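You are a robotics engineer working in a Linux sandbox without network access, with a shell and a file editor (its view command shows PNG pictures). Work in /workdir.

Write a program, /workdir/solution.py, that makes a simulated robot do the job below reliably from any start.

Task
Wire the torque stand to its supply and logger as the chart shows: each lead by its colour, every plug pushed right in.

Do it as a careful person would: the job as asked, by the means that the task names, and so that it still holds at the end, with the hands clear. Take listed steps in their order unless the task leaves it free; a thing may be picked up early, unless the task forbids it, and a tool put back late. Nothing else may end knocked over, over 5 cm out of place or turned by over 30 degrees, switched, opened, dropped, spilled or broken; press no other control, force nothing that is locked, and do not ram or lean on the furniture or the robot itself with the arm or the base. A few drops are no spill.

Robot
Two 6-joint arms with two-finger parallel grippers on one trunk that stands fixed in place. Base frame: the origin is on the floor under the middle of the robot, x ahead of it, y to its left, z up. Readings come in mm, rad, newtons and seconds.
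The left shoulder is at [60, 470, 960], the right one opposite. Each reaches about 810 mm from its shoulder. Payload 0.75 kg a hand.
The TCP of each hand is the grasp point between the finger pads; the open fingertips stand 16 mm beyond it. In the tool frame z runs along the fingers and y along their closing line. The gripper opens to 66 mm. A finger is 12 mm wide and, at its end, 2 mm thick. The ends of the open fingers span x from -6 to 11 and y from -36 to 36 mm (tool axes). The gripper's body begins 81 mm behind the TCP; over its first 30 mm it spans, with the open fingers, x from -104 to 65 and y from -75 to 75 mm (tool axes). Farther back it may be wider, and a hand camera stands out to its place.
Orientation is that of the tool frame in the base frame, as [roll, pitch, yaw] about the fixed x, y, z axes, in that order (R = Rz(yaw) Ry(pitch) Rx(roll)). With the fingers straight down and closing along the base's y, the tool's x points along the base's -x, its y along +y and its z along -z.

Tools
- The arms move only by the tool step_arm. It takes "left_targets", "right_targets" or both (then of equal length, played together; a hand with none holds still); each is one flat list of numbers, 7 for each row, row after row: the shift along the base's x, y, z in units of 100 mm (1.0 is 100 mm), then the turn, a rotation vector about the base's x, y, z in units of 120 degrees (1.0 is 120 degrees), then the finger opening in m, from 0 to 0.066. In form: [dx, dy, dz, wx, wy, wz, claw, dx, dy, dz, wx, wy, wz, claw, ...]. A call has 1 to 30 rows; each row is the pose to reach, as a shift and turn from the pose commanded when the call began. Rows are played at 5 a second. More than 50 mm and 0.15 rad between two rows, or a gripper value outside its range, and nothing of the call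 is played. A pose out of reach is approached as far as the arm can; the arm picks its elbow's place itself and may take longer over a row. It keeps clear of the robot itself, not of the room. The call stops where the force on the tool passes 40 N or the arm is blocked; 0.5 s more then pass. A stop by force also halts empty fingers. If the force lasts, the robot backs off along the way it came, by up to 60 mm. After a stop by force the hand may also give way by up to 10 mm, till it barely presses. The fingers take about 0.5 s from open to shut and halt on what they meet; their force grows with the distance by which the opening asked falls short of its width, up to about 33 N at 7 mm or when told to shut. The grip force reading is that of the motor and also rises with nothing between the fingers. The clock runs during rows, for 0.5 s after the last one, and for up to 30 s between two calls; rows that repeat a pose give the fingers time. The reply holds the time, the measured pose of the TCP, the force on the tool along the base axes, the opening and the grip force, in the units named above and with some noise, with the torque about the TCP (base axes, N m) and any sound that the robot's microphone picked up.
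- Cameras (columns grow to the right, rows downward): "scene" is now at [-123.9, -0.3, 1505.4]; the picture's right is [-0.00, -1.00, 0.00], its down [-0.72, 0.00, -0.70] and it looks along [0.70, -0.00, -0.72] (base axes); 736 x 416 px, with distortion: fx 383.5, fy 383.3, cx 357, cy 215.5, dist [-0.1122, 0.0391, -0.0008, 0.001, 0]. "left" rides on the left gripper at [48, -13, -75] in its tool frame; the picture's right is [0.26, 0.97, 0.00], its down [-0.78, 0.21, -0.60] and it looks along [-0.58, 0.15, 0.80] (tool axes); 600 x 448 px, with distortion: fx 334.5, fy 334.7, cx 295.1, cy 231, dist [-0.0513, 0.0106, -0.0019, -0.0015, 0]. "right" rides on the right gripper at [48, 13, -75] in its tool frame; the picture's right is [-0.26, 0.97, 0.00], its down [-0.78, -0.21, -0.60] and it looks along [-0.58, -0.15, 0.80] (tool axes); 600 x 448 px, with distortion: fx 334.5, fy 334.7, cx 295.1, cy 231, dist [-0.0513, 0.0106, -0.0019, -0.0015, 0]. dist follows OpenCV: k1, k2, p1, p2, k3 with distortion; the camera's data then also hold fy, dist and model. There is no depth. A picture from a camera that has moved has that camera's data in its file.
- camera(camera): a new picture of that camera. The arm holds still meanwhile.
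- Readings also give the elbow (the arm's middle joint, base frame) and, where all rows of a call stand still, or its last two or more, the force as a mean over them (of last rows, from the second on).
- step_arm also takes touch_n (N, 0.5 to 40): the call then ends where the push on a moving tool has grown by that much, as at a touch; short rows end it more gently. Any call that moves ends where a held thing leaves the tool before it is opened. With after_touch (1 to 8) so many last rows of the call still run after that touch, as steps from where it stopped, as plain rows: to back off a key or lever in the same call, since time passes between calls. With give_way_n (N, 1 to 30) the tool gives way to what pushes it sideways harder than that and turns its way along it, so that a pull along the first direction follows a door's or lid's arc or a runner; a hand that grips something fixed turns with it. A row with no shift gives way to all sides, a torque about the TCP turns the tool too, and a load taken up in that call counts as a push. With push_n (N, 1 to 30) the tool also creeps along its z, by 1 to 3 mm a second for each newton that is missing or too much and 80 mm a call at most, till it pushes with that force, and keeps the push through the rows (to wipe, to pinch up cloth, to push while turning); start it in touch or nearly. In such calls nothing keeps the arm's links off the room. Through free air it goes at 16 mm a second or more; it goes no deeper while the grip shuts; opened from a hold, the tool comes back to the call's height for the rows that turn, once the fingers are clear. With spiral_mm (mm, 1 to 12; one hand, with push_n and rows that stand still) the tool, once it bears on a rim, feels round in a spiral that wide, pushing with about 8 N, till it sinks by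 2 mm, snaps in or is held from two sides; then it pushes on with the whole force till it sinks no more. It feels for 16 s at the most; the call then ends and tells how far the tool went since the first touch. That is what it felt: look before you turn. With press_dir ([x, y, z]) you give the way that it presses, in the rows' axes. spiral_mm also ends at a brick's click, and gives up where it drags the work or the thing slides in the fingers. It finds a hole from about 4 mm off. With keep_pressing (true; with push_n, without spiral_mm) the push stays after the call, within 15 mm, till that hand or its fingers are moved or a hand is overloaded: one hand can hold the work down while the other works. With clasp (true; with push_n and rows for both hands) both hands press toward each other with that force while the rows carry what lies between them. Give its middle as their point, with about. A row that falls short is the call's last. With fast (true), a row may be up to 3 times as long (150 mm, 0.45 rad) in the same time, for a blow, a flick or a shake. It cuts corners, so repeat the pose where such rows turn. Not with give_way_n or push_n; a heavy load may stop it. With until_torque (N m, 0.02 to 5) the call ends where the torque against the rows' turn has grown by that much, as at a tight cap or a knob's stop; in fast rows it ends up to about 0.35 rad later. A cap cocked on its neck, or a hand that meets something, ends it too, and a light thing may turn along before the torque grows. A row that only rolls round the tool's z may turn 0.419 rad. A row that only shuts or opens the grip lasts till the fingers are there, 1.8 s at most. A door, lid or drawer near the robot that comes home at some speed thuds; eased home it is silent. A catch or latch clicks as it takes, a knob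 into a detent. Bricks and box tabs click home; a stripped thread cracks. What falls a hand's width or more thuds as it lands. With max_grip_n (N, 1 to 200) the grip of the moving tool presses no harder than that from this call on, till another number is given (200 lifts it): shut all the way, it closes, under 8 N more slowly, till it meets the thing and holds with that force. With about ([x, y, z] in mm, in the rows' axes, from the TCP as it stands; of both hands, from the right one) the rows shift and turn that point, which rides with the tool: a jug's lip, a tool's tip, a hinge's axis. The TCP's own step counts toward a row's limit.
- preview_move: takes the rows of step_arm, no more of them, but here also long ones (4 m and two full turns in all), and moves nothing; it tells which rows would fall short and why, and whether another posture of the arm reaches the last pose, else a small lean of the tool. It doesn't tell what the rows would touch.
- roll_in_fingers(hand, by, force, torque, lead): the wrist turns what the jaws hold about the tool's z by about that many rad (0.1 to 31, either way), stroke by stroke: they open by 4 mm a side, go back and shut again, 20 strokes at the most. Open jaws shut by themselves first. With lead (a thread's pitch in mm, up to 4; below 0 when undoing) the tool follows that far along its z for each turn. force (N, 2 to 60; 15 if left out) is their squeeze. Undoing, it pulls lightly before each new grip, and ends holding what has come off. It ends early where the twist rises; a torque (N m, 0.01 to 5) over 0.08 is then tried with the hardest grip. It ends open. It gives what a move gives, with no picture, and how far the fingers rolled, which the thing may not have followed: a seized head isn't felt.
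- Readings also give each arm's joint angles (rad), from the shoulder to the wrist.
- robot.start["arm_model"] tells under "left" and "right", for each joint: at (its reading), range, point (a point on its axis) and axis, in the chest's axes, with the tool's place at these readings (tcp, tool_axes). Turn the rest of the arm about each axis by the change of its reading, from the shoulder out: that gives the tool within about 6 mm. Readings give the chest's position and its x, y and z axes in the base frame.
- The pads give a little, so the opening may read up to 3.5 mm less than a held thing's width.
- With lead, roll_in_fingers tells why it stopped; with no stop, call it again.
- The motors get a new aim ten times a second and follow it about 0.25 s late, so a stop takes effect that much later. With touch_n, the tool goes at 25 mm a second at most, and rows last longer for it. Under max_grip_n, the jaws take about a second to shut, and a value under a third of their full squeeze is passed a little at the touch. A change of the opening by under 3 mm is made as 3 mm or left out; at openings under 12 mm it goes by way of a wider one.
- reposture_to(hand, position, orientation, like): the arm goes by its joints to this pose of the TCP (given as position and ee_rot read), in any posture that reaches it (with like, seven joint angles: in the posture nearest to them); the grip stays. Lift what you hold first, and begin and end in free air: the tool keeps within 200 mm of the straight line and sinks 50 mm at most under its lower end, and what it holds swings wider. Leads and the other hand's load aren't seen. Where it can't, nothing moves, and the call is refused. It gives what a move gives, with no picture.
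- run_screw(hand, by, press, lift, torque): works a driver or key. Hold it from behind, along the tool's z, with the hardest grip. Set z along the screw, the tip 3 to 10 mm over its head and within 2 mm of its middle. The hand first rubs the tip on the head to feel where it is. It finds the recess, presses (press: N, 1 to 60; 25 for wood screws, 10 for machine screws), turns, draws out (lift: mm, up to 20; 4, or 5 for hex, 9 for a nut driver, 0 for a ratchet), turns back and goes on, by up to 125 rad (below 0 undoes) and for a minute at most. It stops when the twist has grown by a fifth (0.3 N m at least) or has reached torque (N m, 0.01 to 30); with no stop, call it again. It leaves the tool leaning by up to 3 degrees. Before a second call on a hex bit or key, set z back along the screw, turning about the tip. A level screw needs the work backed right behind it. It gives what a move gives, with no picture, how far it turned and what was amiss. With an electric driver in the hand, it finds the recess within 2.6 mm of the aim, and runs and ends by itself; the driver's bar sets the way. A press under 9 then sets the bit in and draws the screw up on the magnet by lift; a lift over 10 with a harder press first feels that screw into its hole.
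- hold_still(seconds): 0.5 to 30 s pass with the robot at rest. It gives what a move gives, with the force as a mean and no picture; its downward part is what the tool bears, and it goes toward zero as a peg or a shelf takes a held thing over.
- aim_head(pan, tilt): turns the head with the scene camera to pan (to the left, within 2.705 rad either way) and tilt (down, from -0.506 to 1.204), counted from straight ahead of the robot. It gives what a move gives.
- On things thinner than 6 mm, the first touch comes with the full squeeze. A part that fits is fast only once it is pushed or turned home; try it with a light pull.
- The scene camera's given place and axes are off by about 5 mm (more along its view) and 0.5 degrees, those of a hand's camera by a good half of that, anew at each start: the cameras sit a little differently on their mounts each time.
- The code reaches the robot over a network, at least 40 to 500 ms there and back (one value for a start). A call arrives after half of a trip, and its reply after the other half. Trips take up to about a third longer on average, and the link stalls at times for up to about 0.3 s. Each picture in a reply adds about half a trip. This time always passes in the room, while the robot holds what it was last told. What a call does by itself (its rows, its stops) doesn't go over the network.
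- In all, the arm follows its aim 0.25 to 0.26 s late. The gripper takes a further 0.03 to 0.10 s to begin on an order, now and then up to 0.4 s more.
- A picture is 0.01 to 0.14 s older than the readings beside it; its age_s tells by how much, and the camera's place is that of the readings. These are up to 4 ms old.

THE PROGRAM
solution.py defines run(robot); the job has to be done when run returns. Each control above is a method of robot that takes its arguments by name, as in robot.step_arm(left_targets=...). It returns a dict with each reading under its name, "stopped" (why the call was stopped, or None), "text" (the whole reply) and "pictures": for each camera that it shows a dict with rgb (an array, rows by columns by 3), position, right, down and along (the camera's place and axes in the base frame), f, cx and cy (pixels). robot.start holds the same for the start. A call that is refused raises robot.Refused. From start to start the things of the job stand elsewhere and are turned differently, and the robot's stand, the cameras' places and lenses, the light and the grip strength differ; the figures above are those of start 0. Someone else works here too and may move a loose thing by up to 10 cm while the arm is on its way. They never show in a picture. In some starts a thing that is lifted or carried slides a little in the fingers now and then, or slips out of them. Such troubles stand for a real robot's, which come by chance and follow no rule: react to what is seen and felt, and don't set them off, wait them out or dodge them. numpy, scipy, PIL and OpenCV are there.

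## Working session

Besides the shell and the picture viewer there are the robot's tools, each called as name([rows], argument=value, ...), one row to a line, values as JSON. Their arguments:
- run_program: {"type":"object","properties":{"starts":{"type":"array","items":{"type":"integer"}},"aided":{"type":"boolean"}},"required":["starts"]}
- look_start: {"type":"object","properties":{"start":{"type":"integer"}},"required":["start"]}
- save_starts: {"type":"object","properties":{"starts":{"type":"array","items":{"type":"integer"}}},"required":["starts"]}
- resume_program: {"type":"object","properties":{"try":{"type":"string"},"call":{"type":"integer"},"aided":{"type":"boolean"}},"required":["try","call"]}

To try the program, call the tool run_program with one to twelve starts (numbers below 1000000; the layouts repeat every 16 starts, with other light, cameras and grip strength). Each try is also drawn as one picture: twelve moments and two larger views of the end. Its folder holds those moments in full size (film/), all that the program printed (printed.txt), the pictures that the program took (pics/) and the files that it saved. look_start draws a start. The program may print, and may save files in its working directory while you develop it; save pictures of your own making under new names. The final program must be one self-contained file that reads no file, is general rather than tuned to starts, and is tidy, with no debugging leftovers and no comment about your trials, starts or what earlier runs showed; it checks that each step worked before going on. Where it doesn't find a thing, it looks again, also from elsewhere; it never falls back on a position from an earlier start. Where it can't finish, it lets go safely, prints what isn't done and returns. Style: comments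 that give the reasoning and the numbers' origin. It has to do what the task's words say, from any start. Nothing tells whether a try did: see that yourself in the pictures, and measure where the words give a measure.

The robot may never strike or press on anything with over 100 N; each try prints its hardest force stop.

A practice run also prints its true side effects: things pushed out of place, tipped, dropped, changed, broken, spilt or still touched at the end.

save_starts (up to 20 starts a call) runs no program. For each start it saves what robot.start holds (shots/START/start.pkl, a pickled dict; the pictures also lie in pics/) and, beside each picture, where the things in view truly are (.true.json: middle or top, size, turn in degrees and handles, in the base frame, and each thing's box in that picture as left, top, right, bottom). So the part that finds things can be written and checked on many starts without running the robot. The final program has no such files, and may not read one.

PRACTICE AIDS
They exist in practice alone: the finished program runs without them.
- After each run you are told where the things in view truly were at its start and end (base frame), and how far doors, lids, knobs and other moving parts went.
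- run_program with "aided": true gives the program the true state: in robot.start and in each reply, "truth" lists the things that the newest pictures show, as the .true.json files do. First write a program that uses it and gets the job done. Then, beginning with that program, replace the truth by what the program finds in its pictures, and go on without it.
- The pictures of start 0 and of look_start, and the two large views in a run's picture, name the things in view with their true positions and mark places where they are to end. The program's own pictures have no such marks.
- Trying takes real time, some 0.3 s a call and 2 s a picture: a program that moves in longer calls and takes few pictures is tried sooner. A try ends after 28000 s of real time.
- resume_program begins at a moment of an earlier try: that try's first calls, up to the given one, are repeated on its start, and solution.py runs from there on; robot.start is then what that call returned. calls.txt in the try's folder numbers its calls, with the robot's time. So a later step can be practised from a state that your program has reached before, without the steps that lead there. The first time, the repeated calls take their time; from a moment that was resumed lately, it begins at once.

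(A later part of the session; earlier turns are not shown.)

View /workdir/tmp/a.png

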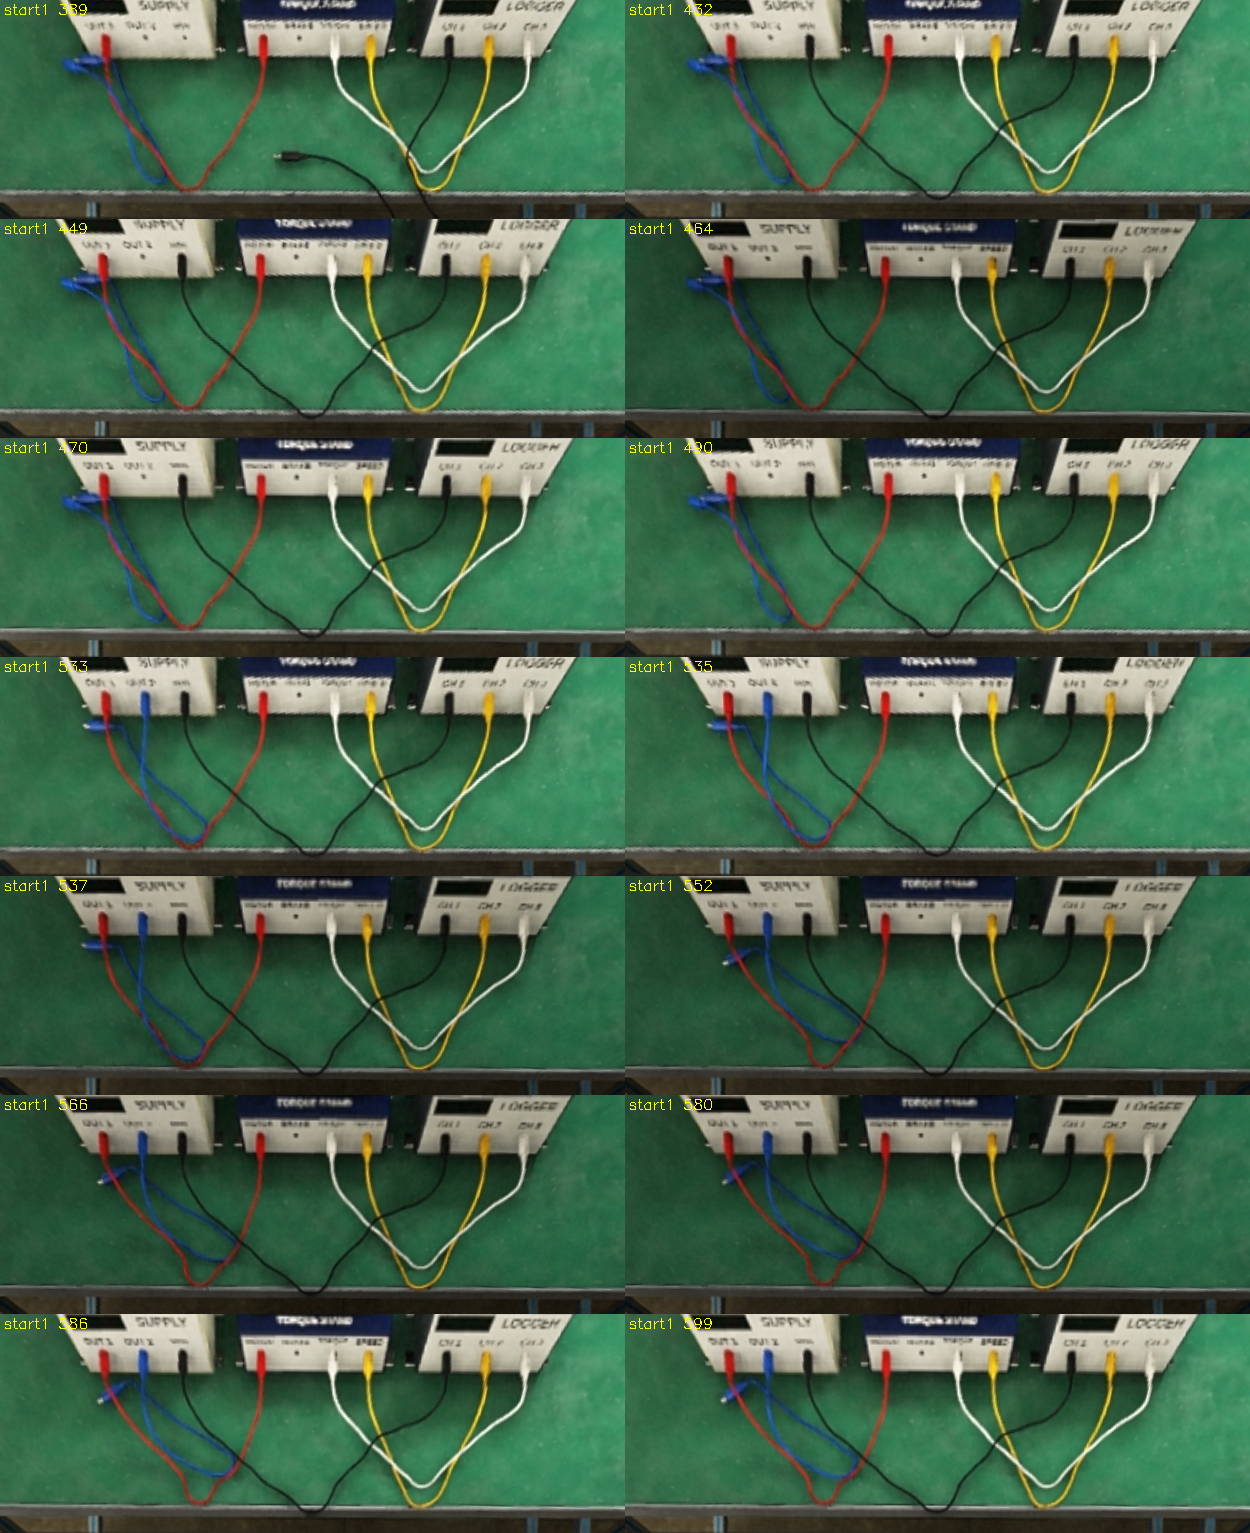

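```bash
cd /workdir; wc -l src/*; cat src/10_head* src/20_geom* src/30_arm*
```

```text
   64 src/10_head.py
  185 src/20_geom.py
  165 src/30_arm.py
  114 src/40_boxes.py
   90 src/45_clear.py
   97 src/50_calib.py
  301 src/70_plugs.py
   36 src/75_cords.py
   90 src/80_plan.py
  300 src/85_hand.py
  302 src/90_job.py
 1744 total
"""Wire the torque stand to its supply and logger.

The arms' readings are degrees off, and a socket is less than a millimetre wider than its pin. So the
program first calibrates both arms on the lettering of the three panels, and then steers every grasp
and every insertion by what the hand's camera sees. Lengths are in mm, angles in rad, forces in N.
"""
from collections import namedtuple
from functools import partial
from itertools import product

import cv2
import numpy as np
from scipy.optimize import least_squares
from scipy.sparse.csgraph import dijkstra
from scipy.spatial import cKDTree
from scipy.spatial.transform import Rotation

# ---------------------------------------------------------------- the things of the job

BENCH_HEIGHT = 740.0        # nominal; the calibration measures it
BENCH_FRONT = 215.0         # from its front edge to the panels
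SOCKET_HEIGHT = 42.0        # above the bench

# A box's frame stands on the bench under the middle of its panel: x into the box, y left, z up.
# `place` is how far left of the stand it is. `marks` are the centroids of its sockets and letters as
# (right, up from the sockets), surveyed from close pictures to about 0.1 mm.
Box = namedtuple("Box", "name place half_width height marks")
BOXES = (
    Box("SUPPLY", 260.0, 100.0, 113.0, np.array([
        (-60.0, 0.0), (0.0, 0.0), (60.0, 0.0), (-75.53, 20.06), (-64.89, 19.69), (-55.32, 21.39),
        (-43.21, 19.51), (-15.47, 20.07), (-4.85, 19.7), (4.73, 21.41), (16.86, 19.87), (52.01, 20.04),
        (60.61, 19.99), (68.47, 19.96), (14.24, 52.21), (26.92, 51.9), (62.07, 50.74)])),
    Box("STAND", 0.0, 113.0, 75.0, np.array([
        (-81.0, 0.0), (-27.0, 0.0), (27.0, 0.0), (81.0, 0.0), (-97.08, 20.18), (-88.1, 20.1),
        (-80.28, 21.21), (-72.78, 20.09), (-64.55, 20.39), (-43.74, 20.07), (-35.26, 20.38), (-26.77, 19.77),
        (-18.92, 20.07), (-10.88, 20.08), (7.81, 22.02), (14.96, 21.02), (22.62, 21.3), (30.99, 20.33),
        (38.66, 20.74), (45.58, 21.0), (64.41, 20.05), (72.05, 20.9), (79.93, 20.08), (88.08, 20.09),
        (96.93, 20.12)])),
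    Box("LOGGER", -260.0, 100.0, 113.0, np.array([
        (-60.0, 0.0), (0.0, 0.0), (60.0, 0.0), (-72.05, 20.08), (-60.92, 20.08), (-47.5, 19.57),
        (-12.0, 20.1), (-0.81, 20.09), (12.61, 19.92), (48.07, 20.1), (59.27, 20.1), (73.08, 20.03),
        (7.71, 50.76), (22.37, 52.33), (36.39, 52.16), (50.73, 52.15), (63.59, 52.31), (76.94, 52.79)])),
)
BOX_DEPTH = 150.0

# Each socket as its box and its number among that box's marks.
SOCKETS = {
    "SUPPLY OUT 1": (0, 0), "SUPPLY OUT 2": (0, 1), "SUPPLY MON": (0, 2),
    "STAND MOTOR": (1, 0), "STAND BRAKE": (1, 1), "STAND TORQUE": (1, 2), "STAND SPEED": (1, 3),
    "LOGGER CH 1": (2, 0), "LOGGER CH 2": (2, 1), "LOGGER CH 3": (2, 2),
}

CHART = {
    "red": ("SUPPLY OUT 1", "STAND MOTOR"),
    "blue": ("SUPPLY OUT 2", "STAND BRAKE"),
    "black": ("SUPPLY MON", "LOGGER CH 1"),
    "yellow": ("STAND SPEED", "LOGGER CH 2"),
    "white": ("STAND TORQUE", "LOGGER CH 3"),
}


class Trouble(Exception):
    """A step did not work out; the job goes on from a fresh look."""


# ---------------------------------------------------------------- geometry

X, Y, Z = np.eye(3)


def turn(vector):
    """The rotation matrix of a rotation vector."""
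    return cv2.Rodrigues(np.asarray(vector, float))[0]


def turn_vector(matrix):
    return Rotation.from_matrix(matrix).as_rotvec()


def nearest_rotation(columns):
    u, _, v = np.linalg.svd(np.array(columns, float).T)
    return u @ v


def norm(vector):
    return float(np.linalg.norm(vector))


def wrap(angle):
    return (angle + np.pi) % (2 * np.pi) - np.pi


class Pose:
    """A place and its axes. `a @ b` chains two poses, and `a(points)` takes points out of a's frame."""

    def __init__(self, p=(0, 0, 0), R=np.eye(3)):
        self.p, self.R = np.array(p, float), R

    def __matmul__(self, other):
        return Pose(self(other.p), self.R @ other.R)

    def __call__(self, points):
        return np.asarray(points, float) @ self.R.T + self.p

    def inverse(self):
        return Pose(-self.p @ self.R, self.R.T)

    def shifted(self, by):
        return Pose(self.p + by, self.R)

    @property
    def yaw(self):
        return float(np.arctan2(self.R[1, 0], self.R[0, 0]))


def nudge(six):
    """A small pose from three shifts and a rotation vector."""
    return Pose(six[:3], turn(six[3:]))


def flat_pose(x, y, z, yaw):
    return Pose((x, y, z), turn(Z * yaw))


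def hand_axes(tilt, roll=0.0):
    """Fingers down and tilted forward to +x, the camera behind them; then rolled about x."""
    return turn(X * roll) @ turn(-Y * tilt) @ np.diag([-1.0, 1.0, -1.0])


def robust_fit(residuals, start, scale):
    return least_squares(residuals, start, loss="cauchy", f_scale=scale, max_nfev=25).x


class View:
    """A picture with its lens and the pose of its camera (x right, y down, z along the view)."""

    def __init__(self, picture):
        self.rgb = np.asarray(picture["rgb"], np.float32)
        self.pose = Pose(picture["position"], nearest_rotation([picture[k] for k in ("right", "down", "along")]))
        self.focal = np.array([picture["f"], picture.get("fy", picture["f"])], float)
        self.centre = np.array([picture["cx"], picture["cy"]], float)
        self.dist = np.array(picture.get("dist", np.zeros(5)), float)

    def project(self, points, pose=None):
        pose = pose or self.pose
        local = (np.asarray(points, float) - pose.p) @ pose.R
        # Far outside the picture the lens polynomial means nothing, so points there are held at bay.
        x, y = (np.clip(local[..., i] / np.maximum(local[..., 2], 1.0), -2.0, 2.0) for i in (0, 1))
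        k1, k2, p1, p2, k3 = self.dist
        r2 = x * x + y * y
        near = np.minimum(r2, 2.5)
        gain = 1 + near * (k1 + near * (k2 + near * k3))
        return np.stack([x * gain + 2 * p1 * x * y + p2 * (r2 + 2 * x * x),
                         y * gain + 2 * p2 * x * y + p1 * (r2 + 2 * y * y)], -1) * self.focal + self.centre

    def rays(self, pixels):
        matrix = np.array([[self.focal[0], 0, self.centre[0]], [0, self.focal[1], self.centre[1]], [0, 0, 1]])
        flat = cv2.undistortPointsIter(np.asarray(pixels, float).reshape(-1, 1, 2), matrix, self.dist,
                                       None, None, (cv2.TERM_CRITERIA_COUNT, 20, 0)).reshape(-1, 2)
        return np.c_[flat, np.ones(len(flat))] @ self.pose.R.T

    def sample(self, pixels, image=None):
        """The values of the picture, or of an image like it, at places between the pixels; nan outside it."""
        image = self.rgb if image is None else image
        flat = np.float32(pixels).reshape(1, -1, 2)
        parts = [cv2.remap(image, part, None, cv2.INTER_LINEAR, borderValue=(np.nan,) * 3)
                 for part in np.array_split(flat, flat.shape[1] // 30000 + 1, axis=1)]     # OpenCV's size limit
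        return np.concatenate(parts, axis=1).reshape(np.shape(pixels)[:-1] + image.shape[2:])


class Chain:
    """The six joints of one arm, from the model that the robot gives."""

    USED = [0, 1, 3, 4, 5, 6]       # the model's third joint is a dummy

    def __init__(self, start, hand):
        model = start["arm_model"][hand]
        chest = Pose(start["chest position"], nearest_rotation(start["chest axes"]))
        self.at = np.array(model["at"])[self.USED]
        self.range = np.array(model["range"])[self.USED]
        self.points = chest(np.array(model["point"])[self.USED])
        axes = np.array(model["axis"])[self.USED] @ chest.R.T
        self.axes = axes / np.linalg.norm(axes, axis=1, keepdims=True)
        self.tool = chest @ Pose(model["tcp"], nearest_rotation(model["tool_axes"]))

    def links(self, q):
        """How each link has moved from the model's posture."""
        moved, out = Pose(), []
        for axis, point, angle in zip(self.axes, self.points, q - self.at):
            R = turn(axis * angle)
            moved = moved @ Pose(point - R @ point, R)
            out.append(moved)
        return out

    def pose(self, q):
        return self.links(q)[-1] @ self.tool

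    def jacobian(self, q):
        """The tool's pose and how it shifts and turns with each joint."""
        links = self.links(q)
        tool = links[-1] @ self.tool
        axes = np.array([link.R @ axis for link, axis in zip(links, self.axes)])
        points = np.array([link(point) for link, point in zip(links, self.points)])
        return tool, np.vstack([np.cross(axes, tool.p - points).T, axes.T])

    def solve(self, goal, q):
        """The joints nearest to q that give the pose, or None."""
        weight = np.array([1, 1, 1, 200, 200, 200.0])       # a turn counts as at the hand's length
        for _ in range(40):
            tool, J = self.jacobian(q)
            error = weight * np.r_[goal.p - tool.p, turn_vector(goal.R @ tool.R.T)]
            if norm(error) < 0.02:
                return q
            J = weight[:, None] * J
            step = np.linalg.solve(J.T @ J + 0.05 * np.eye(6), J.T @ error)
            q = q + step * min(1.0, 0.4 / np.abs(step).max())
        return None

    def posture(self, goal):
        """The joints for a pose with the elbow up and the wrist bent downward, or None.

        All work is done in this one family of postures, so no move has to cross the straight wrist.
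        """
        wrist = goal.p - goal.R[:, 2] * norm(self.tool.p - self.points[4])
        reach = wrist - self.points[1]
        if norm(reach) > norm(self.points[2] - self.points[1]) + norm(self.points[4] - self.points[2]) - 8:
            return None
        q = np.array([0, 0.4, 1.8, 0, 0.8, 0])
        ahead = self.links(q)[3](self.points[4]) - self.points[1]
        q[0] = self.axes[0, 2] * wrap(np.arctan2(reach[1], reach[0]) - np.arctan2(ahead[1], ahead[0]))
        q[5] = q[0]
        q = self.solve(goal, q)
        if q is None:
            return None
        if q[4] < 0:
            q = q * [1, 1, 1, 1, -1, 1] + [0, 0, 0, np.pi, 0, np.pi]
        return self.solve(goal, wrap(q))

    def lever(self, q):
        """How far the forearm's middle is out in front of the shoulder's axis."""
        links = self.links(q)
        middle = (links[2](self.points[2]) + links[4](self.points[4])) / 2
        return np.cross(middle - links[1](self.points[1]), links[1].R @ self.axes[1])[2]

    def room(self, q):
        """How far a posture is inside the joints' ranges and from a straight wrist or elbow."""
        return float(np.min(np.r_[q - self.range[:, 0] - 0.1, self.range[:, 1] - q - 0.1,
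                                  q[2] - 0.45, 2.5 - abs(q[3]), q[4] - 0.12]))


# ---------------------------------------------------------------- the arms

OPEN = 0.066                # finger openings, in m as the robot takes them
SHUT = 0.0

# Friction holds a joint until its command is this far past it: the first row for moving backward, the second
# for moving forward. At the shoulder both grow with the weight's lever, in mm. Fitted to the readings of free moves.
SLACK = np.array([[-2.6, -12.9, -12.4, -2.5, -3.2, -2.0], [2.6, 5.4, 2.0, 1.5, 2.8, 3.0]]) / 1000
SLACK_BY_LEVER = np.outer([-95.0, -28.6], np.eye(6)[1]) / 1e6
STIFFNESS = np.array([150, 310, 390, 70, 165, 70]) * 1000.0         # N mm per rad beyond that, from pushes on a panel


class Arm:
    """One arm, steered by its joints. Its `grip` frame has the tool's axes and lies between the fingertips' ends."""

    def __init__(self, robot, hand):
        self.robot, self.hand = robot, hand
        self.side = 1 if hand == "left" else -1
        self.chain = Chain(robot.start, hand)
        self.claw = OPEN
        self.load = None            # the pose of a held plug in the grip frame
        self.sounds = ""
        self.take_in(robot.start)
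        self.command = self.read_pose
        self.slack_error = np.zeros((2, 6))         # learnt from this arm's own moves
        self.given_mount = self.read_pose.inverse() @ View(robot.start["pictures"][hand]).pose
        # What the calibration finds: the joints' zero errors, the camera's place and the fingertips' place.
        self.zero = np.zeros(6)
        self.mount = self.given_mount
        self.tips = Pose((4.0, 0.0, 16.0))

    def take_in(self, reply):
        hand = self.hand
        self.reply = reply
        self.read_pose = Pose(reply[hand + "_position"], Rotation.from_euler("xyz", reply[hand + "_ee_rot"]).as_matrix())
        # The pose is given more finely than the joint angles, so these are worked out from it.
        coarse = np.array(reply[hand + "_joint angles"])[Chain.USED]
        fine = self.chain.solve(self.read_pose, coarse)
        self.q = fine if fine is not None and np.abs(fine - coarse).max() < 0.03 else coarse
        self.width = reply[hand + "_width"]
        self.sounds += reply.get("heard", "")
        self.force = np.array(reply.get(hand + "_mean force", reply[hand + "_ft_force"]), float)

    def grip(self, q=None):
        return self.chain.pose((self.q if q is None else q) + self.zero) @ self.tips

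    def joints_for(self, grip, near=None):
        """The joint readings at which the fingertips truly have this pose, or None."""
        tool = grip @ self.tips.inverse()
        q = self.chain.posture(tool) if near is None else self.chain.solve(tool, near + self.zero)
        return None if q is None or self.chain.room(q - self.zero) < 0 else q - self.zero

    def look(self):
        """A picture from the hand, with the calibrated pose of its camera."""
        view = View(self.robot.camera(camera=self.hand)["pictures"][self.hand])
        q = self.chain.solve(view.pose @ self.given_mount.inverse(), self.q)
        view.arm, view.width, view.q = self, self.width, self.q if q is None else q
        view.pose = self.chain.pose(view.q + self.zero) @ self.mount
        return view

    def play(self, commands, rest=2, **options):
        """Send joint commands as rows of step_arm; `rest` rows more let the arm settle and average the force."""
        poses = [self.chain.pose(q) for q in commands] or [self.command]
        poses += poses[-1:] * rest
        while poses:
            # A row may be 50 mm and 0.15 rad long, and a call 30 rows.
            batch, last = [], self.command
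            while poses and len(batch) < 30:
                shift, rotation = poses[0].p - last.p, turn_vector(poses[0].R @ last.R.T)
                part = min(1.0, 48 / (norm(shift) + 1e-9), 0.14 / (norm(rotation) + 1e-9))
                last = poses.pop(0) if part == 1 else Pose(last.p + part * shift, turn(part * rotation) @ last.R)
                batch.append(last)
            rows = [np.r_[(pose.p - self.command.p) / 100, turn_vector(pose.R @ self.command.R.T) / np.radians(120),
                          self.claw] for pose in batch]
            targets = [round(float(value), 7) for value in np.concatenate(rows)]
            self.take_in(self.robot.step_arm(**{self.hand + "_targets": targets}, **options))
            if self.reply["stopped"] or "out of reach" in self.reply["text"]:
                # The robot has then put its command where the hand is.
                self.command = self.read_pose
                return False
            self.command = last
        return True

    def lead(self, q, way):
        """How far a command has to lead each joint: `way` is 1 to move it forward, -1 backward and 0 to leave it be."""
        backward, forward = SLACK + SLACK_BY_LEVER * self.chain.lever(q) + self.slack_error
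        return (forward + backward + way * (forward - backward)) / 2

    def move(self, path, learn=0.15, **options):
        """Go through joint postures. `learn` is the share of the last one's error that goes into the known slack."""
        commands, before = [], self.q
        for q in path:
            way = np.clip((q - before) / 0.0007, -1, 1)
            count = int(np.ceil(max(np.abs(q - before).max() / 0.1, 1e-6)))
            commands += [part + self.lead(part, way) for part in np.linspace(before, q, count + 1)[1:]]
            before = q
        began = path[-2] if len(path) > 1 else self.q
        if not self.play(commands, **options):
            raise Trouble(f"the {self.hand} arm was stopped: {self.reply['stopped'] or 'out of reach'}")
        # A joint that has moved freely rests at the edge of its slack, which shows where that edge is.
        moved = (np.abs(way) == 1) & ((self.q - began) * way > 0.002)
        self.slack_error += learn * np.clip(path[-1] - self.q, -0.008, 0.008) * moved * [way < 0, way > 0]
        self.slack_error = np.clip(self.slack_error, -0.008, 0.008)

    def line(self, goal, start=None, step=20.0):
        """The postures along a straight line to a pose of the grip."""
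        q = self.q if start is None else start
        here = self.grip(q)
        rotation = turn_vector(goal.R @ here.R.T)
        count = int(np.ceil(max(norm(goal.p - here.p) / step, norm(rotation) / 0.15, 1e-6)))
        path = []
        for part in np.arange(1, count + 1) / count:
            q = self.joints_for(Pose(here.p + part * (goal.p - here.p), turn(part * rotation) @ here.R), q)
            if q is None:
                raise Trouble(f"the {self.hand} arm does not reach")
            path.append(q)
        return path

    def slide(self, goal, learn=0.15):
        self.move(self.line(goal), learn)

    def feel(self, goal):
        """Slide slowly, and stop at a touch; tells how far short of the goal the hand is then."""
        try:
            self.move(self.line(goal, step=3.0), 0.0, touch_n=14)
        except Trouble:
            pass
        return norm(self.grip().p - goal.p)

    def press(self, goal, point, force):
        """Hold the grip at a pose while a point that rides with it pushes on something with a force.

        The joints are springs of unlike strength, so a command that simply lies beyond the thing also
        pushes it down. Each joint is therefore wound up by just the torque that this force needs, and by
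        the slack in the way that it will move when the thing yields.
        """
        q = self.line(goal)[-1]
        tool, J = self.chain.jacobian(q + self.zero)
        torques = J.T @ np.r_[force, np.cross(point - tool.p, force)]
        way = np.clip(np.linalg.solve(J, np.r_[force / norm(force), 0, 0, 0]) / 0.0003, -1, 1)
        return self.play([q + torques / STIFFNESS + self.lead(q, way)])

    def relax(self):
        """Put each command in the middle of its slack: the hand then stays put when it lets go."""
        self.play([self.q + self.lead(self.q, 0)])

    def set_claw(self, opening):
        self.claw = opening
        self.play([], rest=4)

    @property
    def parking(self):
        """A posture out to the side and up, clear of the bench and of the head's view."""
        return self.chain.posture(Pose((250, 480 * self.side, 1080), hand_axes(0.0)))

    def settle_command(self):
        """At the parking place: name a pose outright, so that the robot's command is known exactly."""
        q = self.parking
        pose = self.chain.pose(q)
        self.take_in(self.robot.reposture_to(
            hand=self.hand, position=pose.p.tolist(), orientation=Rotation.from_matrix(pose.R).as_euler("xyz").tolist(),
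            like=np.insert(q, 2, 0).tolist()))
        self.command = pose
```

```bash
cd /workdir; cat src/80_plan* src/90_job*
```

```text
# ---------------------------------------------------------------- choosing grasps

GRIP_AT = 13.0              # the fingers take the body this far behind its front face
WIDE = 0.027                # an opening that lets the camera see the plug, and clears a neighbour 38 mm away
NARROW = 0.021              # 4 mm to spare on each side, and no room for a cord
HOVER = 65.0                # the first look at a plug is from this far back along the fingers
STAND_OFF = 45.0            # with its pin this far from the panel, a held plug shows against the mat


class Grasp(namedtuple("Grasp", "tilt roll skew backward")):
    """How the hand leans and turns as it takes a lying plug. Unless backward, the pin points away from the camera."""

    def on(self, plug, opening=BODY_WIDTH):
        """The grip's pose, with the lowest corner of the fingertips 0.5 mm over the bench."""
        tilt, roll = self.tilt, self.roll
        corner = 5 * abs(np.sin(tilt)) * np.cos(roll) + (opening / 2 + 1.6) * abs(np.sin(roll))
        depth = (BODY_WIDTH / 2 - 0.5 - corner) / (np.cos(tilt) * np.cos(roll))
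        axes = turn(Z * (self.skew + np.pi * self.backward)) @ hand_axes(tilt, roll)
        return plug @ Pose((-GRIP_AT, 0, 0), axes) @ Pose((0, 0, depth))

    @property
    def load(self):
        """The plug's pose in the grip frame. The shutting fingers turn and roll it until it lies flat between them."""
        return self._replace(roll=0.0, skew=0.0).on(Pose()).inverse()

    @property
    def cost(self):
        return 4 * self.roll ** 2 + abs(self.roll) + 1.5 * abs(self.skew) + abs(self.tilt - 0.38) + 0.2 * self.backward


def grasps_of(*choices):
    return sorted((Grasp(*choice) for choice in product(*choices)), key=lambda grasp: grasp.cost)


# To plug in, the hand has to lean back from the panel by 0.28 at least. To shift a plug, any lean will do.
ROLLS, SKEWS = (0.0, 0.15, -0.15, 0.3, -0.3), (0.0, 0.2, -0.2, 0.4, -0.4)
PLUGGING_GRASPS = grasps_of((0.3, 0.38, 0.48), ROLLS, SKEWS, [False])
SHIFTING_GRASPS = grasps_of((0.38, 0.15, -0.1, 0.58), ROLLS + (0.45, -0.45), (0.0, 0.4, -0.4), (False, True))
CORD_GRASPS = [grasp for grasp in SHIFTING_GRASPS if abs(grasp.roll) < 0.2 and not grasp.skew]


def ease(arm, grips, room, opening, but=None):
    """How far the arm stays from its joints' limits through these poses; None where it can't take them."""
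    points, q, least = hand_points(opening), None, np.inf
    if any(room.clearance(grip(points), but) < 3 for grip in grips):
        return None
    for grip in grips:
        q = arm.joints_for(grip, q)
        if q is None:
            return None
        least = min(least, arm.chain.room(q))
    return least


def can_take(arm, grip, room):
    grips = [grip @ Pose((0, 0, -back)) for back in (0, HOVER / 2, HOVER)]
    return (ease(arm, grips, room, WIDE * 1000) or 0) > 0.04


def best_grasp(arm, plug, grasps, room):
    return next((grasp for grasp in grasps if can_take(arm, grasp.on(plug), room)), None)


def pin_at(socket, depth, colour, roll):
    """The pose of a plug whose pin is this deep in a socket."""
    return socket @ Pose((depth - PINS[colour][0], 0, 0), turn(X * roll))


def roll_to_plug(arm, load, colour, name, room):
    """The turn about the pin with which the arm most easily puts a held plug into a socket, or None."""
    scores = {}
    for roll in (0.0, 0.2, -0.2, 0.4, -0.4):
        grips = [pin_at(room.socket(name), depth, colour, roll) @ load.inverse()
                 for depth in (PINS[colour][0], -STAND_OFF / 2, -STAND_OFF)]
        spare = ease(arm, grips, room, BODY_WIDTH, but=name)
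        if spare is not None and spare > 0.04:
            scores[roll] = min(spare, 0.25) - 0.2 * abs(roll)
    return max(scores, key=scores.get, default=None)


def clutter(view, points, hidden=()):
    """The share of some places (the last but one axis) that don't look like bare mat; `hidden` pieces are passed over."""
    busy = np.float32(1 - greenness(cv2.GaussianBlur(view.rgb, (0, 0), 0.8)))
    for piece in hidden:
        hull = np.int32(cv2.convexHull(np.float32(view.project(piece))))
        cv2.fillConvexPoly(busy, hull, 0.0)
        cv2.polylines(busy, [hull], True, 0.0, 7)
    return np.nan_to_num(view.sample(view.project(points), busy), nan=0.3).mean(-1)


# ---------------------------------------------------------------- the job

CORD_REACH = {colour: 520.0 if colour == "black" else 380.0 for colour in CHART}     # the cords' lengths less 60 mm
HEAD_POSES = ((0.0, 0.85), (0.25, 1.0), (-0.25, 1.0), (0.0, 0.7))                     # pan and tilt
MOST_STEPS = 50             # five for each plug


class LoosePlug:
    """A plug that the head sees, with what the hands have learnt of it while it lay there."""

    def __init__(self, colour, seen):
        self.colour, self.seen, self.pose = colour, seen, seen
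        self.doubt = 0.0            # that it is a plug at all
        self.setbacks = 0


class Job:
    def __init__(self, robot):
        self.robot = robot
        self.arms = [Arm(robot, hand) for hand in ("left", "right")]
        self.room = None
        self.head_error = Pose()
        self.known = []                             # every LoosePlug so far
        self.setbacks = dict.fromkeys(CHART, 0.0)
        self.snapped = set()                        # the sockets that were heard to take their plug
        self.done = set()                           # those of them whose plug was right in at the last look
        self.pinched = []                           # where cords were drawn at

    def head_view(self, pan, tilt):
        self.robot.aim_head(pan=pan, tilt=tilt)
        view = View(self.robot.camera(camera="scene")["pictures"]["scene"])
        view.pose = view.pose @ self.head_error
        return view

    def prepare(self):
        """Find the boxes, and calibrate the arms and then the head on them."""
        for arm in self.arms:
            arm.move([arm.parking], learn=0.0)
            arm.settle_command()
        for pan, tilt in HEAD_POSES:
            view = self.head_view(pan, tilt)
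            row = find_row(view)
            if row is not None:
                break
        else:
            raise Trouble("the boxes were not found")
        calibration = Calibration(self.arms, row)
        self.room = calibration.room
        for arm in self.arms:
            good = calibrate(arm, calibration)
            park(arm, self.room)
            note(arm.hand, 'views', good, max(m.std() for m in calibration.misfits(calibration.values)))  #DEV
            if good < 5:
                raise Trouble(f"the {arm.hand} camera did not make out the panels")
        self.head_error = view.pose.inverse() @ self.room.row @ row.inverse() @ view.pose

    # ---- what there is to do

    def open_sockets(self, colour):
        return [name for name in CHART[colour] if name not in self.room.filled]

    def anchors(self, colour):
        """Where the cord leaves those of a lead's plugs that are in."""
        return [self.room.socket(name)(-PLUG_LENGTH * X) for name in CHART[colour] if name in self.room.filled]

    def loose_plugs(self, view, colour):
        """As many plugs of a colour as are still out, the likeliest of those that the head sees."""
        found = []
        for seen in plugs_from_head(view, colour, self.room):
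            same = [plug for plug in self.known if plug.colour == colour and abs(wrap(plug.seen.yaw - seen.pose.yaw)) < 0.3
                    and norm(body_middle(plug.seen) - body_middle(seen.pose)) < 7]
            if not same:
                self.known.append(LoosePlug(colour, seen.pose))
            plug = (same or self.known)[-1]
            found.append((seen.score - plug.doubt, plug))
        found.sort(key=lambda pair: -pair[0])
        return [plug for trust, plug in found[:len(self.open_sockets(colour))] if trust > 0.5]

    def tasks(self, colour, plugs):
        """Which plug goes to which socket. Seen from behind, the left plug takes the left socket, or the cord would loop."""
        sockets = sorted(self.open_sockets(colour), key=lambda name: self.room.socket(name).p[1])
        if len(plugs) < 2:
            return list(product(plugs, sockets))
        left = plugs[0].pose.R[:, 1] + plugs[1].pose.R[:, 1]
        return list(zip(sorted(plugs, key=lambda plug: plug.pose.p @ left), sockets))

    def plugging_grasps(self, arm, colour, name):
        fitting = {grasp.tilt: roll_to_plug(arm, grasp.load, colour, name, self.room) is not None
                   for grasp in PLUGGING_GRASPS if not grasp.roll and not grasp.skew}
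        return [grasp for grasp in PLUGGING_GRASPS if fitting[grasp.tilt]]

    def way(self, plug, name):
        """The cost and the arm of the best way to get on with a plug, or None. If need be, it is only shifted at first."""
        for shifting in (False, True):
            ways = []
            for arm in self.arms:
                grasps = SHIFTING_GRASPS if shifting else self.plugging_grasps(arm, plug.colour, name)
                grasp = best_grasp(arm, plug.pose, grasps, self.room)
                if grasp:
                    ways.append((shifting + grasp.cost + norm(self.room.socket(name).p - arm.chain.points[1]) / 1000, arm))
            if ways:
                return min(ways, key=lambda way: way[0])
        return None

    def harm(self, plug, name, loose):
        """How much the cord from this socket would lie over the plugs that are still out."""
        local = self.room.row.inverse()
        own, other = (local(self.room.socket(which).p)[1] for which in sorted(CHART[plug.colour], key=lambda which: which != name))
        # It leaves the plug straight and then bends toward its other end. Near the panel it is in the air, which is worst.
        cord = np.array([(-20 - 13 * i, own + np.sign(other - own) * 0.4 * i * i) for i in range(12)])
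        middles = [local(body_middle(other.pose))[:2] for plugs in loose.values() for other in plugs if other is not plug]
        return sum(((1 - ramp(np.linalg.norm(cord - middle, axis=1), 20, 55)) * np.linspace(1.5, 0.5, 12)).max()
                   for middle in middles)

    def options(self, view):
        """All that could be done next, each as its cost, its lead and a function that does it."""
        loose = {colour: self.loose_plugs(view, colour) for colour in CHART if self.open_sockets(colour)}
        for colour, plugs in loose.items():
            for plug, name in self.tasks(colour, plugs):
                way = self.way(plug, name)
                where = self.room.row.inverse()(body_middle(plug.pose))
                note(' ', colour, where[:2], '%.0f' % np.degrees(plug.pose.yaw), name, way and '%.2f %s' % (way[0], way[1].hand), self.harm(plug, name, loose), plug.setbacks)  #DEV
                if way:
                    # A plug near the bench's edge could be swept off, and a lead once begun is best finished.
                    haste = ramp(-where[0], BENCH_FRONT - 70, BENCH_FRONT - 20) + 0.5 * len(self.anchors(colour))
                    cost = self.harm(plug, name, loose) + 0.3 * way[0] - haste + 2 * plug.setbacks
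                    yield cost, colour, partial(self.handle, way[1], plug, name, view)
                if not way or plug.setbacks > 1:
                    yield 4.5, colour, partial(self.fetch, colour, view, plug, plugs)
            if len(plugs) < len(self.open_sockets(colour)):
                yield 5.0, colour, partial(self.fetch, colour, view, None, plugs)

    # ---- doing it

    def resting_place(self, arm, colour, name, view):
        """The grip's pose for laying the held plug on bare mat, where it can be taken for its socket."""
        room, here = self.room, arm.grip() @ arm.load
        takers = [(other, self.plugging_grasps(other, colour, name)[:3]) for other in self.arms]
        spots = [room.row @ flat_pose(x, y, BODY_WIDTH / 2, yaw) @ Pose((GRIP_AT, 0, 0))
                 for x in (-75, -100, -125) for y in range(-350, 351, 25) for yaw in np.arange(-5, 7) * np.pi / 6]
        around = np.c_[grid(np.arange(-36, 10, 4), np.arange(-20, 21, 4)), np.full(132, -4)]
        busy = clutter(view, np.array([spot(around) for spot in spots]))
        # The cord is stiff: drawn along it follows, but pushed back it shoves its loop about.
        costs = [15 * share + norm(spot.p - here.p) / 400 + abs(wrap(spot.yaw - here.yaw)) / 4
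                 + max(0, (here.p - spot.p) @ here.R[:, 0]) / 100 + norm(spot.p - room.socket(name).p) / 600
                 for spot, share in zip(spots, busy)]
        for i in np.argsort(costs):
            if all(norm(spots[i].p - anchor) < CORD_REACH[colour] for anchor in self.anchors(colour)):
                grip = spots[i].shifted(Z) @ arm.load.inverse()
                # The cord may turn the plug a little once it is let go.
                if can_take(arm, grip, room) and any(
                        all(best_grasp(other, spots[i] @ flat_pose(0, 0, 0, more), grasps, room) for more in (-0.2, 0.2))
                        for other, grasps in takers):
                    note('rest at', room.row.inverse()(spots[i].p), np.degrees(spots[i].yaw), busy[i])  #DEV
                    return grip
        raise Trouble(f"no place to lay the {colour} plug")

    def handle(self, arm, plug, name, bench_view):
        """Take a plug to its socket, or else to a place from where that can be done."""
        colour, room = plug.colour, self.room
        note('==', colour, arm.hand, name, room.row.inverse()(body_middle(plug.pose)), np.degrees(plug.pose.yaw))  #DEV
        plug.setbacks += 1
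        view, grasp = inspect(arm, plug, self.plugging_grasps(arm, colour, name) + SHIFTING_GRASPS, room)
        # A loose lead that lies on this plug would be carried off with it, so that one gets its turn first.
        if plug.setbacks == 1 and any(self.open_sockets(other) for other in covering(view, colour, plug.pose, 55)):
            raise Trouble(f"another lead lies on the {colour} plug")
        pick(arm, colour, plug.pose, grasp, view, room)
        checkpoint(self, 'held')  #DEV
        roll = roll_to_plug(arm, arm.load, colour, name, room)
        if roll is not None:
            try:
                Insertion(arm, colour, name, roll, room).run()
                room.filled[name] = colour
                let_go(arm)
                return self.check(arm, name)
            except Trouble as trouble:
                if not holds(arm):
                    raise
                print(f"{trouble}; laying it down again")
        self.setbacks[colour] += 0.1
        put_down(arm, self.resting_place(arm, colour, name, bench_view), room)

    def check(self, arm, name):
        """Make sure by ear and eye that a plug is right in, and push it again if not. One that is gone counts as loose."""
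        colour, room = self.room.filled[name], self.room
        self.done.discard(name)
        for pushes_left in (2, 1, 0):
            if "snap" in arm.sounds:
                self.snapped.add(name)
            arm.sounds = ""
            gap = seat_gap(arm.look(), colour, name, room)
            if gap is None:
                del room.filled[name]
                self.snapped.discard(name)
                raise Trouble(f"the {colour} plug has come out of {name}")
            # A socket's catch begins over 4 mm before the end. A seated plug sags, which can read as 3 mm.
            if name in self.snapped and gap < 3.5:
                return self.done.add(name)
            if pushes_left:
                press_from_behind(arm, colour, name, gap, room)
        raise Trouble(f"the {colour} plug doesn't go right into {name}")

    def review(self, name):
        """Go and check a plug once more, as work on its neighbours may have pulled at it."""
        colour, load = self.room.filled[name], PLUGGING_GRASPS[0].load
        for arm in sorted(self.arms, key=lambda arm: norm(self.room.socket(name).p - arm.chain.points[1])):
            roll = roll_to_plug(arm, load, colour, name, self.room)
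            if roll is not None:
                self.park(other for other in self.arms if other is not arm)
                grip = pin_at(self.room.socket(name), PINS[colour][0], colour, roll) @ load.inverse()
                travel(arm, arm.joints_for(grip @ Pose((0, 0, -40))), self.room, 3)
                return self.check(arm, name)

    def fetch(self, colour, view, plug, seen):
        """Draw a plug that is hidden or hemmed in out into the open by its cord."""
        room = self.room
        self.setbacks[colour] += 0.3
        if plug:
            plug.doubt += 0.15      # a true plug will be somewhere else afterward
        places, steps = cord_from_head(view, colour, room.row)
        if len(places) < 10:
            raise Trouble(f"the {colour} lead is not to be seen")
        ends = self.anchors(colour) + [other.pose.p for other in seen if other is not plug]
        from_other = along_cord(places, steps, ends[0] if ends else places[steps.getnnz(1).argmax()])
        from_lost = along_cord(places, steps, plug.pose.p if plug else places[from_other.argmax()])
        tried = sum(60.0 * (np.linalg.norm(places - place, axis=1) < 25) for place in self.pinched)
        headings = np.array([turn(Z * yaw)[:, 0] for yaw in np.arange(12) * np.pi / 6])
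        for i in np.argsort(from_lost + tried)[::6]:
            here, near = places[i], np.linalg.norm(places - places[i], axis=1) < 14
            if from_lost[i] < (PLUG_LENGTH + 8 if plug else 10) or any(norm(here - end) < 80 for end in self.anchors(colour)):
                continue
            direction = (from_lost[near] - from_lost[near].mean()) @ (places[near] - here)
            spot = cord_spot(here, -direction, room.bench)
            # Away from the lost end and toward the middle of the free strip, but no farther than a plugged end allows.
            goals = here + 85 * headings
            merit = -headings @ spot.R[:, 0] - ramp(np.abs(room.row.inverse()(goals)[:, 0] + 130), 30, 80) * 2
            merit -= sum(2 * (np.linalg.norm(goals - end, axis=1) > max(from_other[i], norm(here - end)))
                         for end in self.anchors(colour))
            for k in np.argsort(-merit)[:np.sum(merit > 0.2)]:
                for arm in sorted(self.arms, key=lambda arm: norm(here - arm.chain.points[1])):
                    grasp = next((grasp for grasp in CORD_GRASPS if all(
                        can_take(arm, grasp.on(spot).shifted(part * (goals[k] - here)), room) for part in (0, 0.5, 1))), None)
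                    if grasp:
                        note('== fetch', colour, arm.hand, room.row.inverse()(here), from_lost[i], room.row.inverse()(goals[k]))  #DEV
                        self.pinched.append(here)
                        return draw_cord(arm, colour, spot, grasp, goals[k] - here, room)
        raise Trouble(f"no hold on the {colour} cord")

    def park(self, arms):
        """Empty the hands and take them out of the way. What is still held is first lowered to the bench."""
        for arm in arms:
            for _ in range(3):
                try:
                    if arm.load is not None and holds(arm):
                        above = (arm.grip() @ arm.load)(-GRIP_AT * X)[2] - self.room.bench - BODY_WIDTH / 2
                        arm.feel(arm.grip().shifted(-Z * above))
                    if arm.claw < WIDE:
                        let_go(arm)
                    if np.abs(arm.q - arm.parking).max() > 0.1:
                        park(arm, self.room)
                    break
                except Trouble as trouble:
                    print(f"{trouble}; trying again")
                    arm.load = None

    def attempt(self, step):
        try:
            step()
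        except Trouble as trouble:
            print(f"{trouble}; looking again")
            return False
        return True

    def work(self):
        failures = reviews = 0
        for _ in range(MOST_STEPS):
            checkpoint(self, 'loop')  #DEV
            if len(self.room.filled) < len(SOCKETS):
                options = self.options(self.head_view(*HEAD_POSES[failures % len(HEAD_POSES)]))
                _, colour, step = min(options, key=lambda option: option[0] + self.setbacks[option[1]])
                if not self.attempt(step):
                    self.setbacks[colour] += 0.4
                    failures += 1
            else:
                reviews += 1
                if all([self.attempt(partial(self.review, name)) for name in SOCKETS]) or reviews == 3:
                    break
            self.park(self.arms)
        self.park(self.arms)


def run(robot):
    job = Job(robot)
    try:
        job.prepare()
        job.work()
    except (Trouble, robot.Refused) as trouble:
        print(trouble)
    missing = [name for name in SOCKETS if name not in job.done]
    print("not wired: " + ", ".join(missing) if missing else "all five leads are wired")
```

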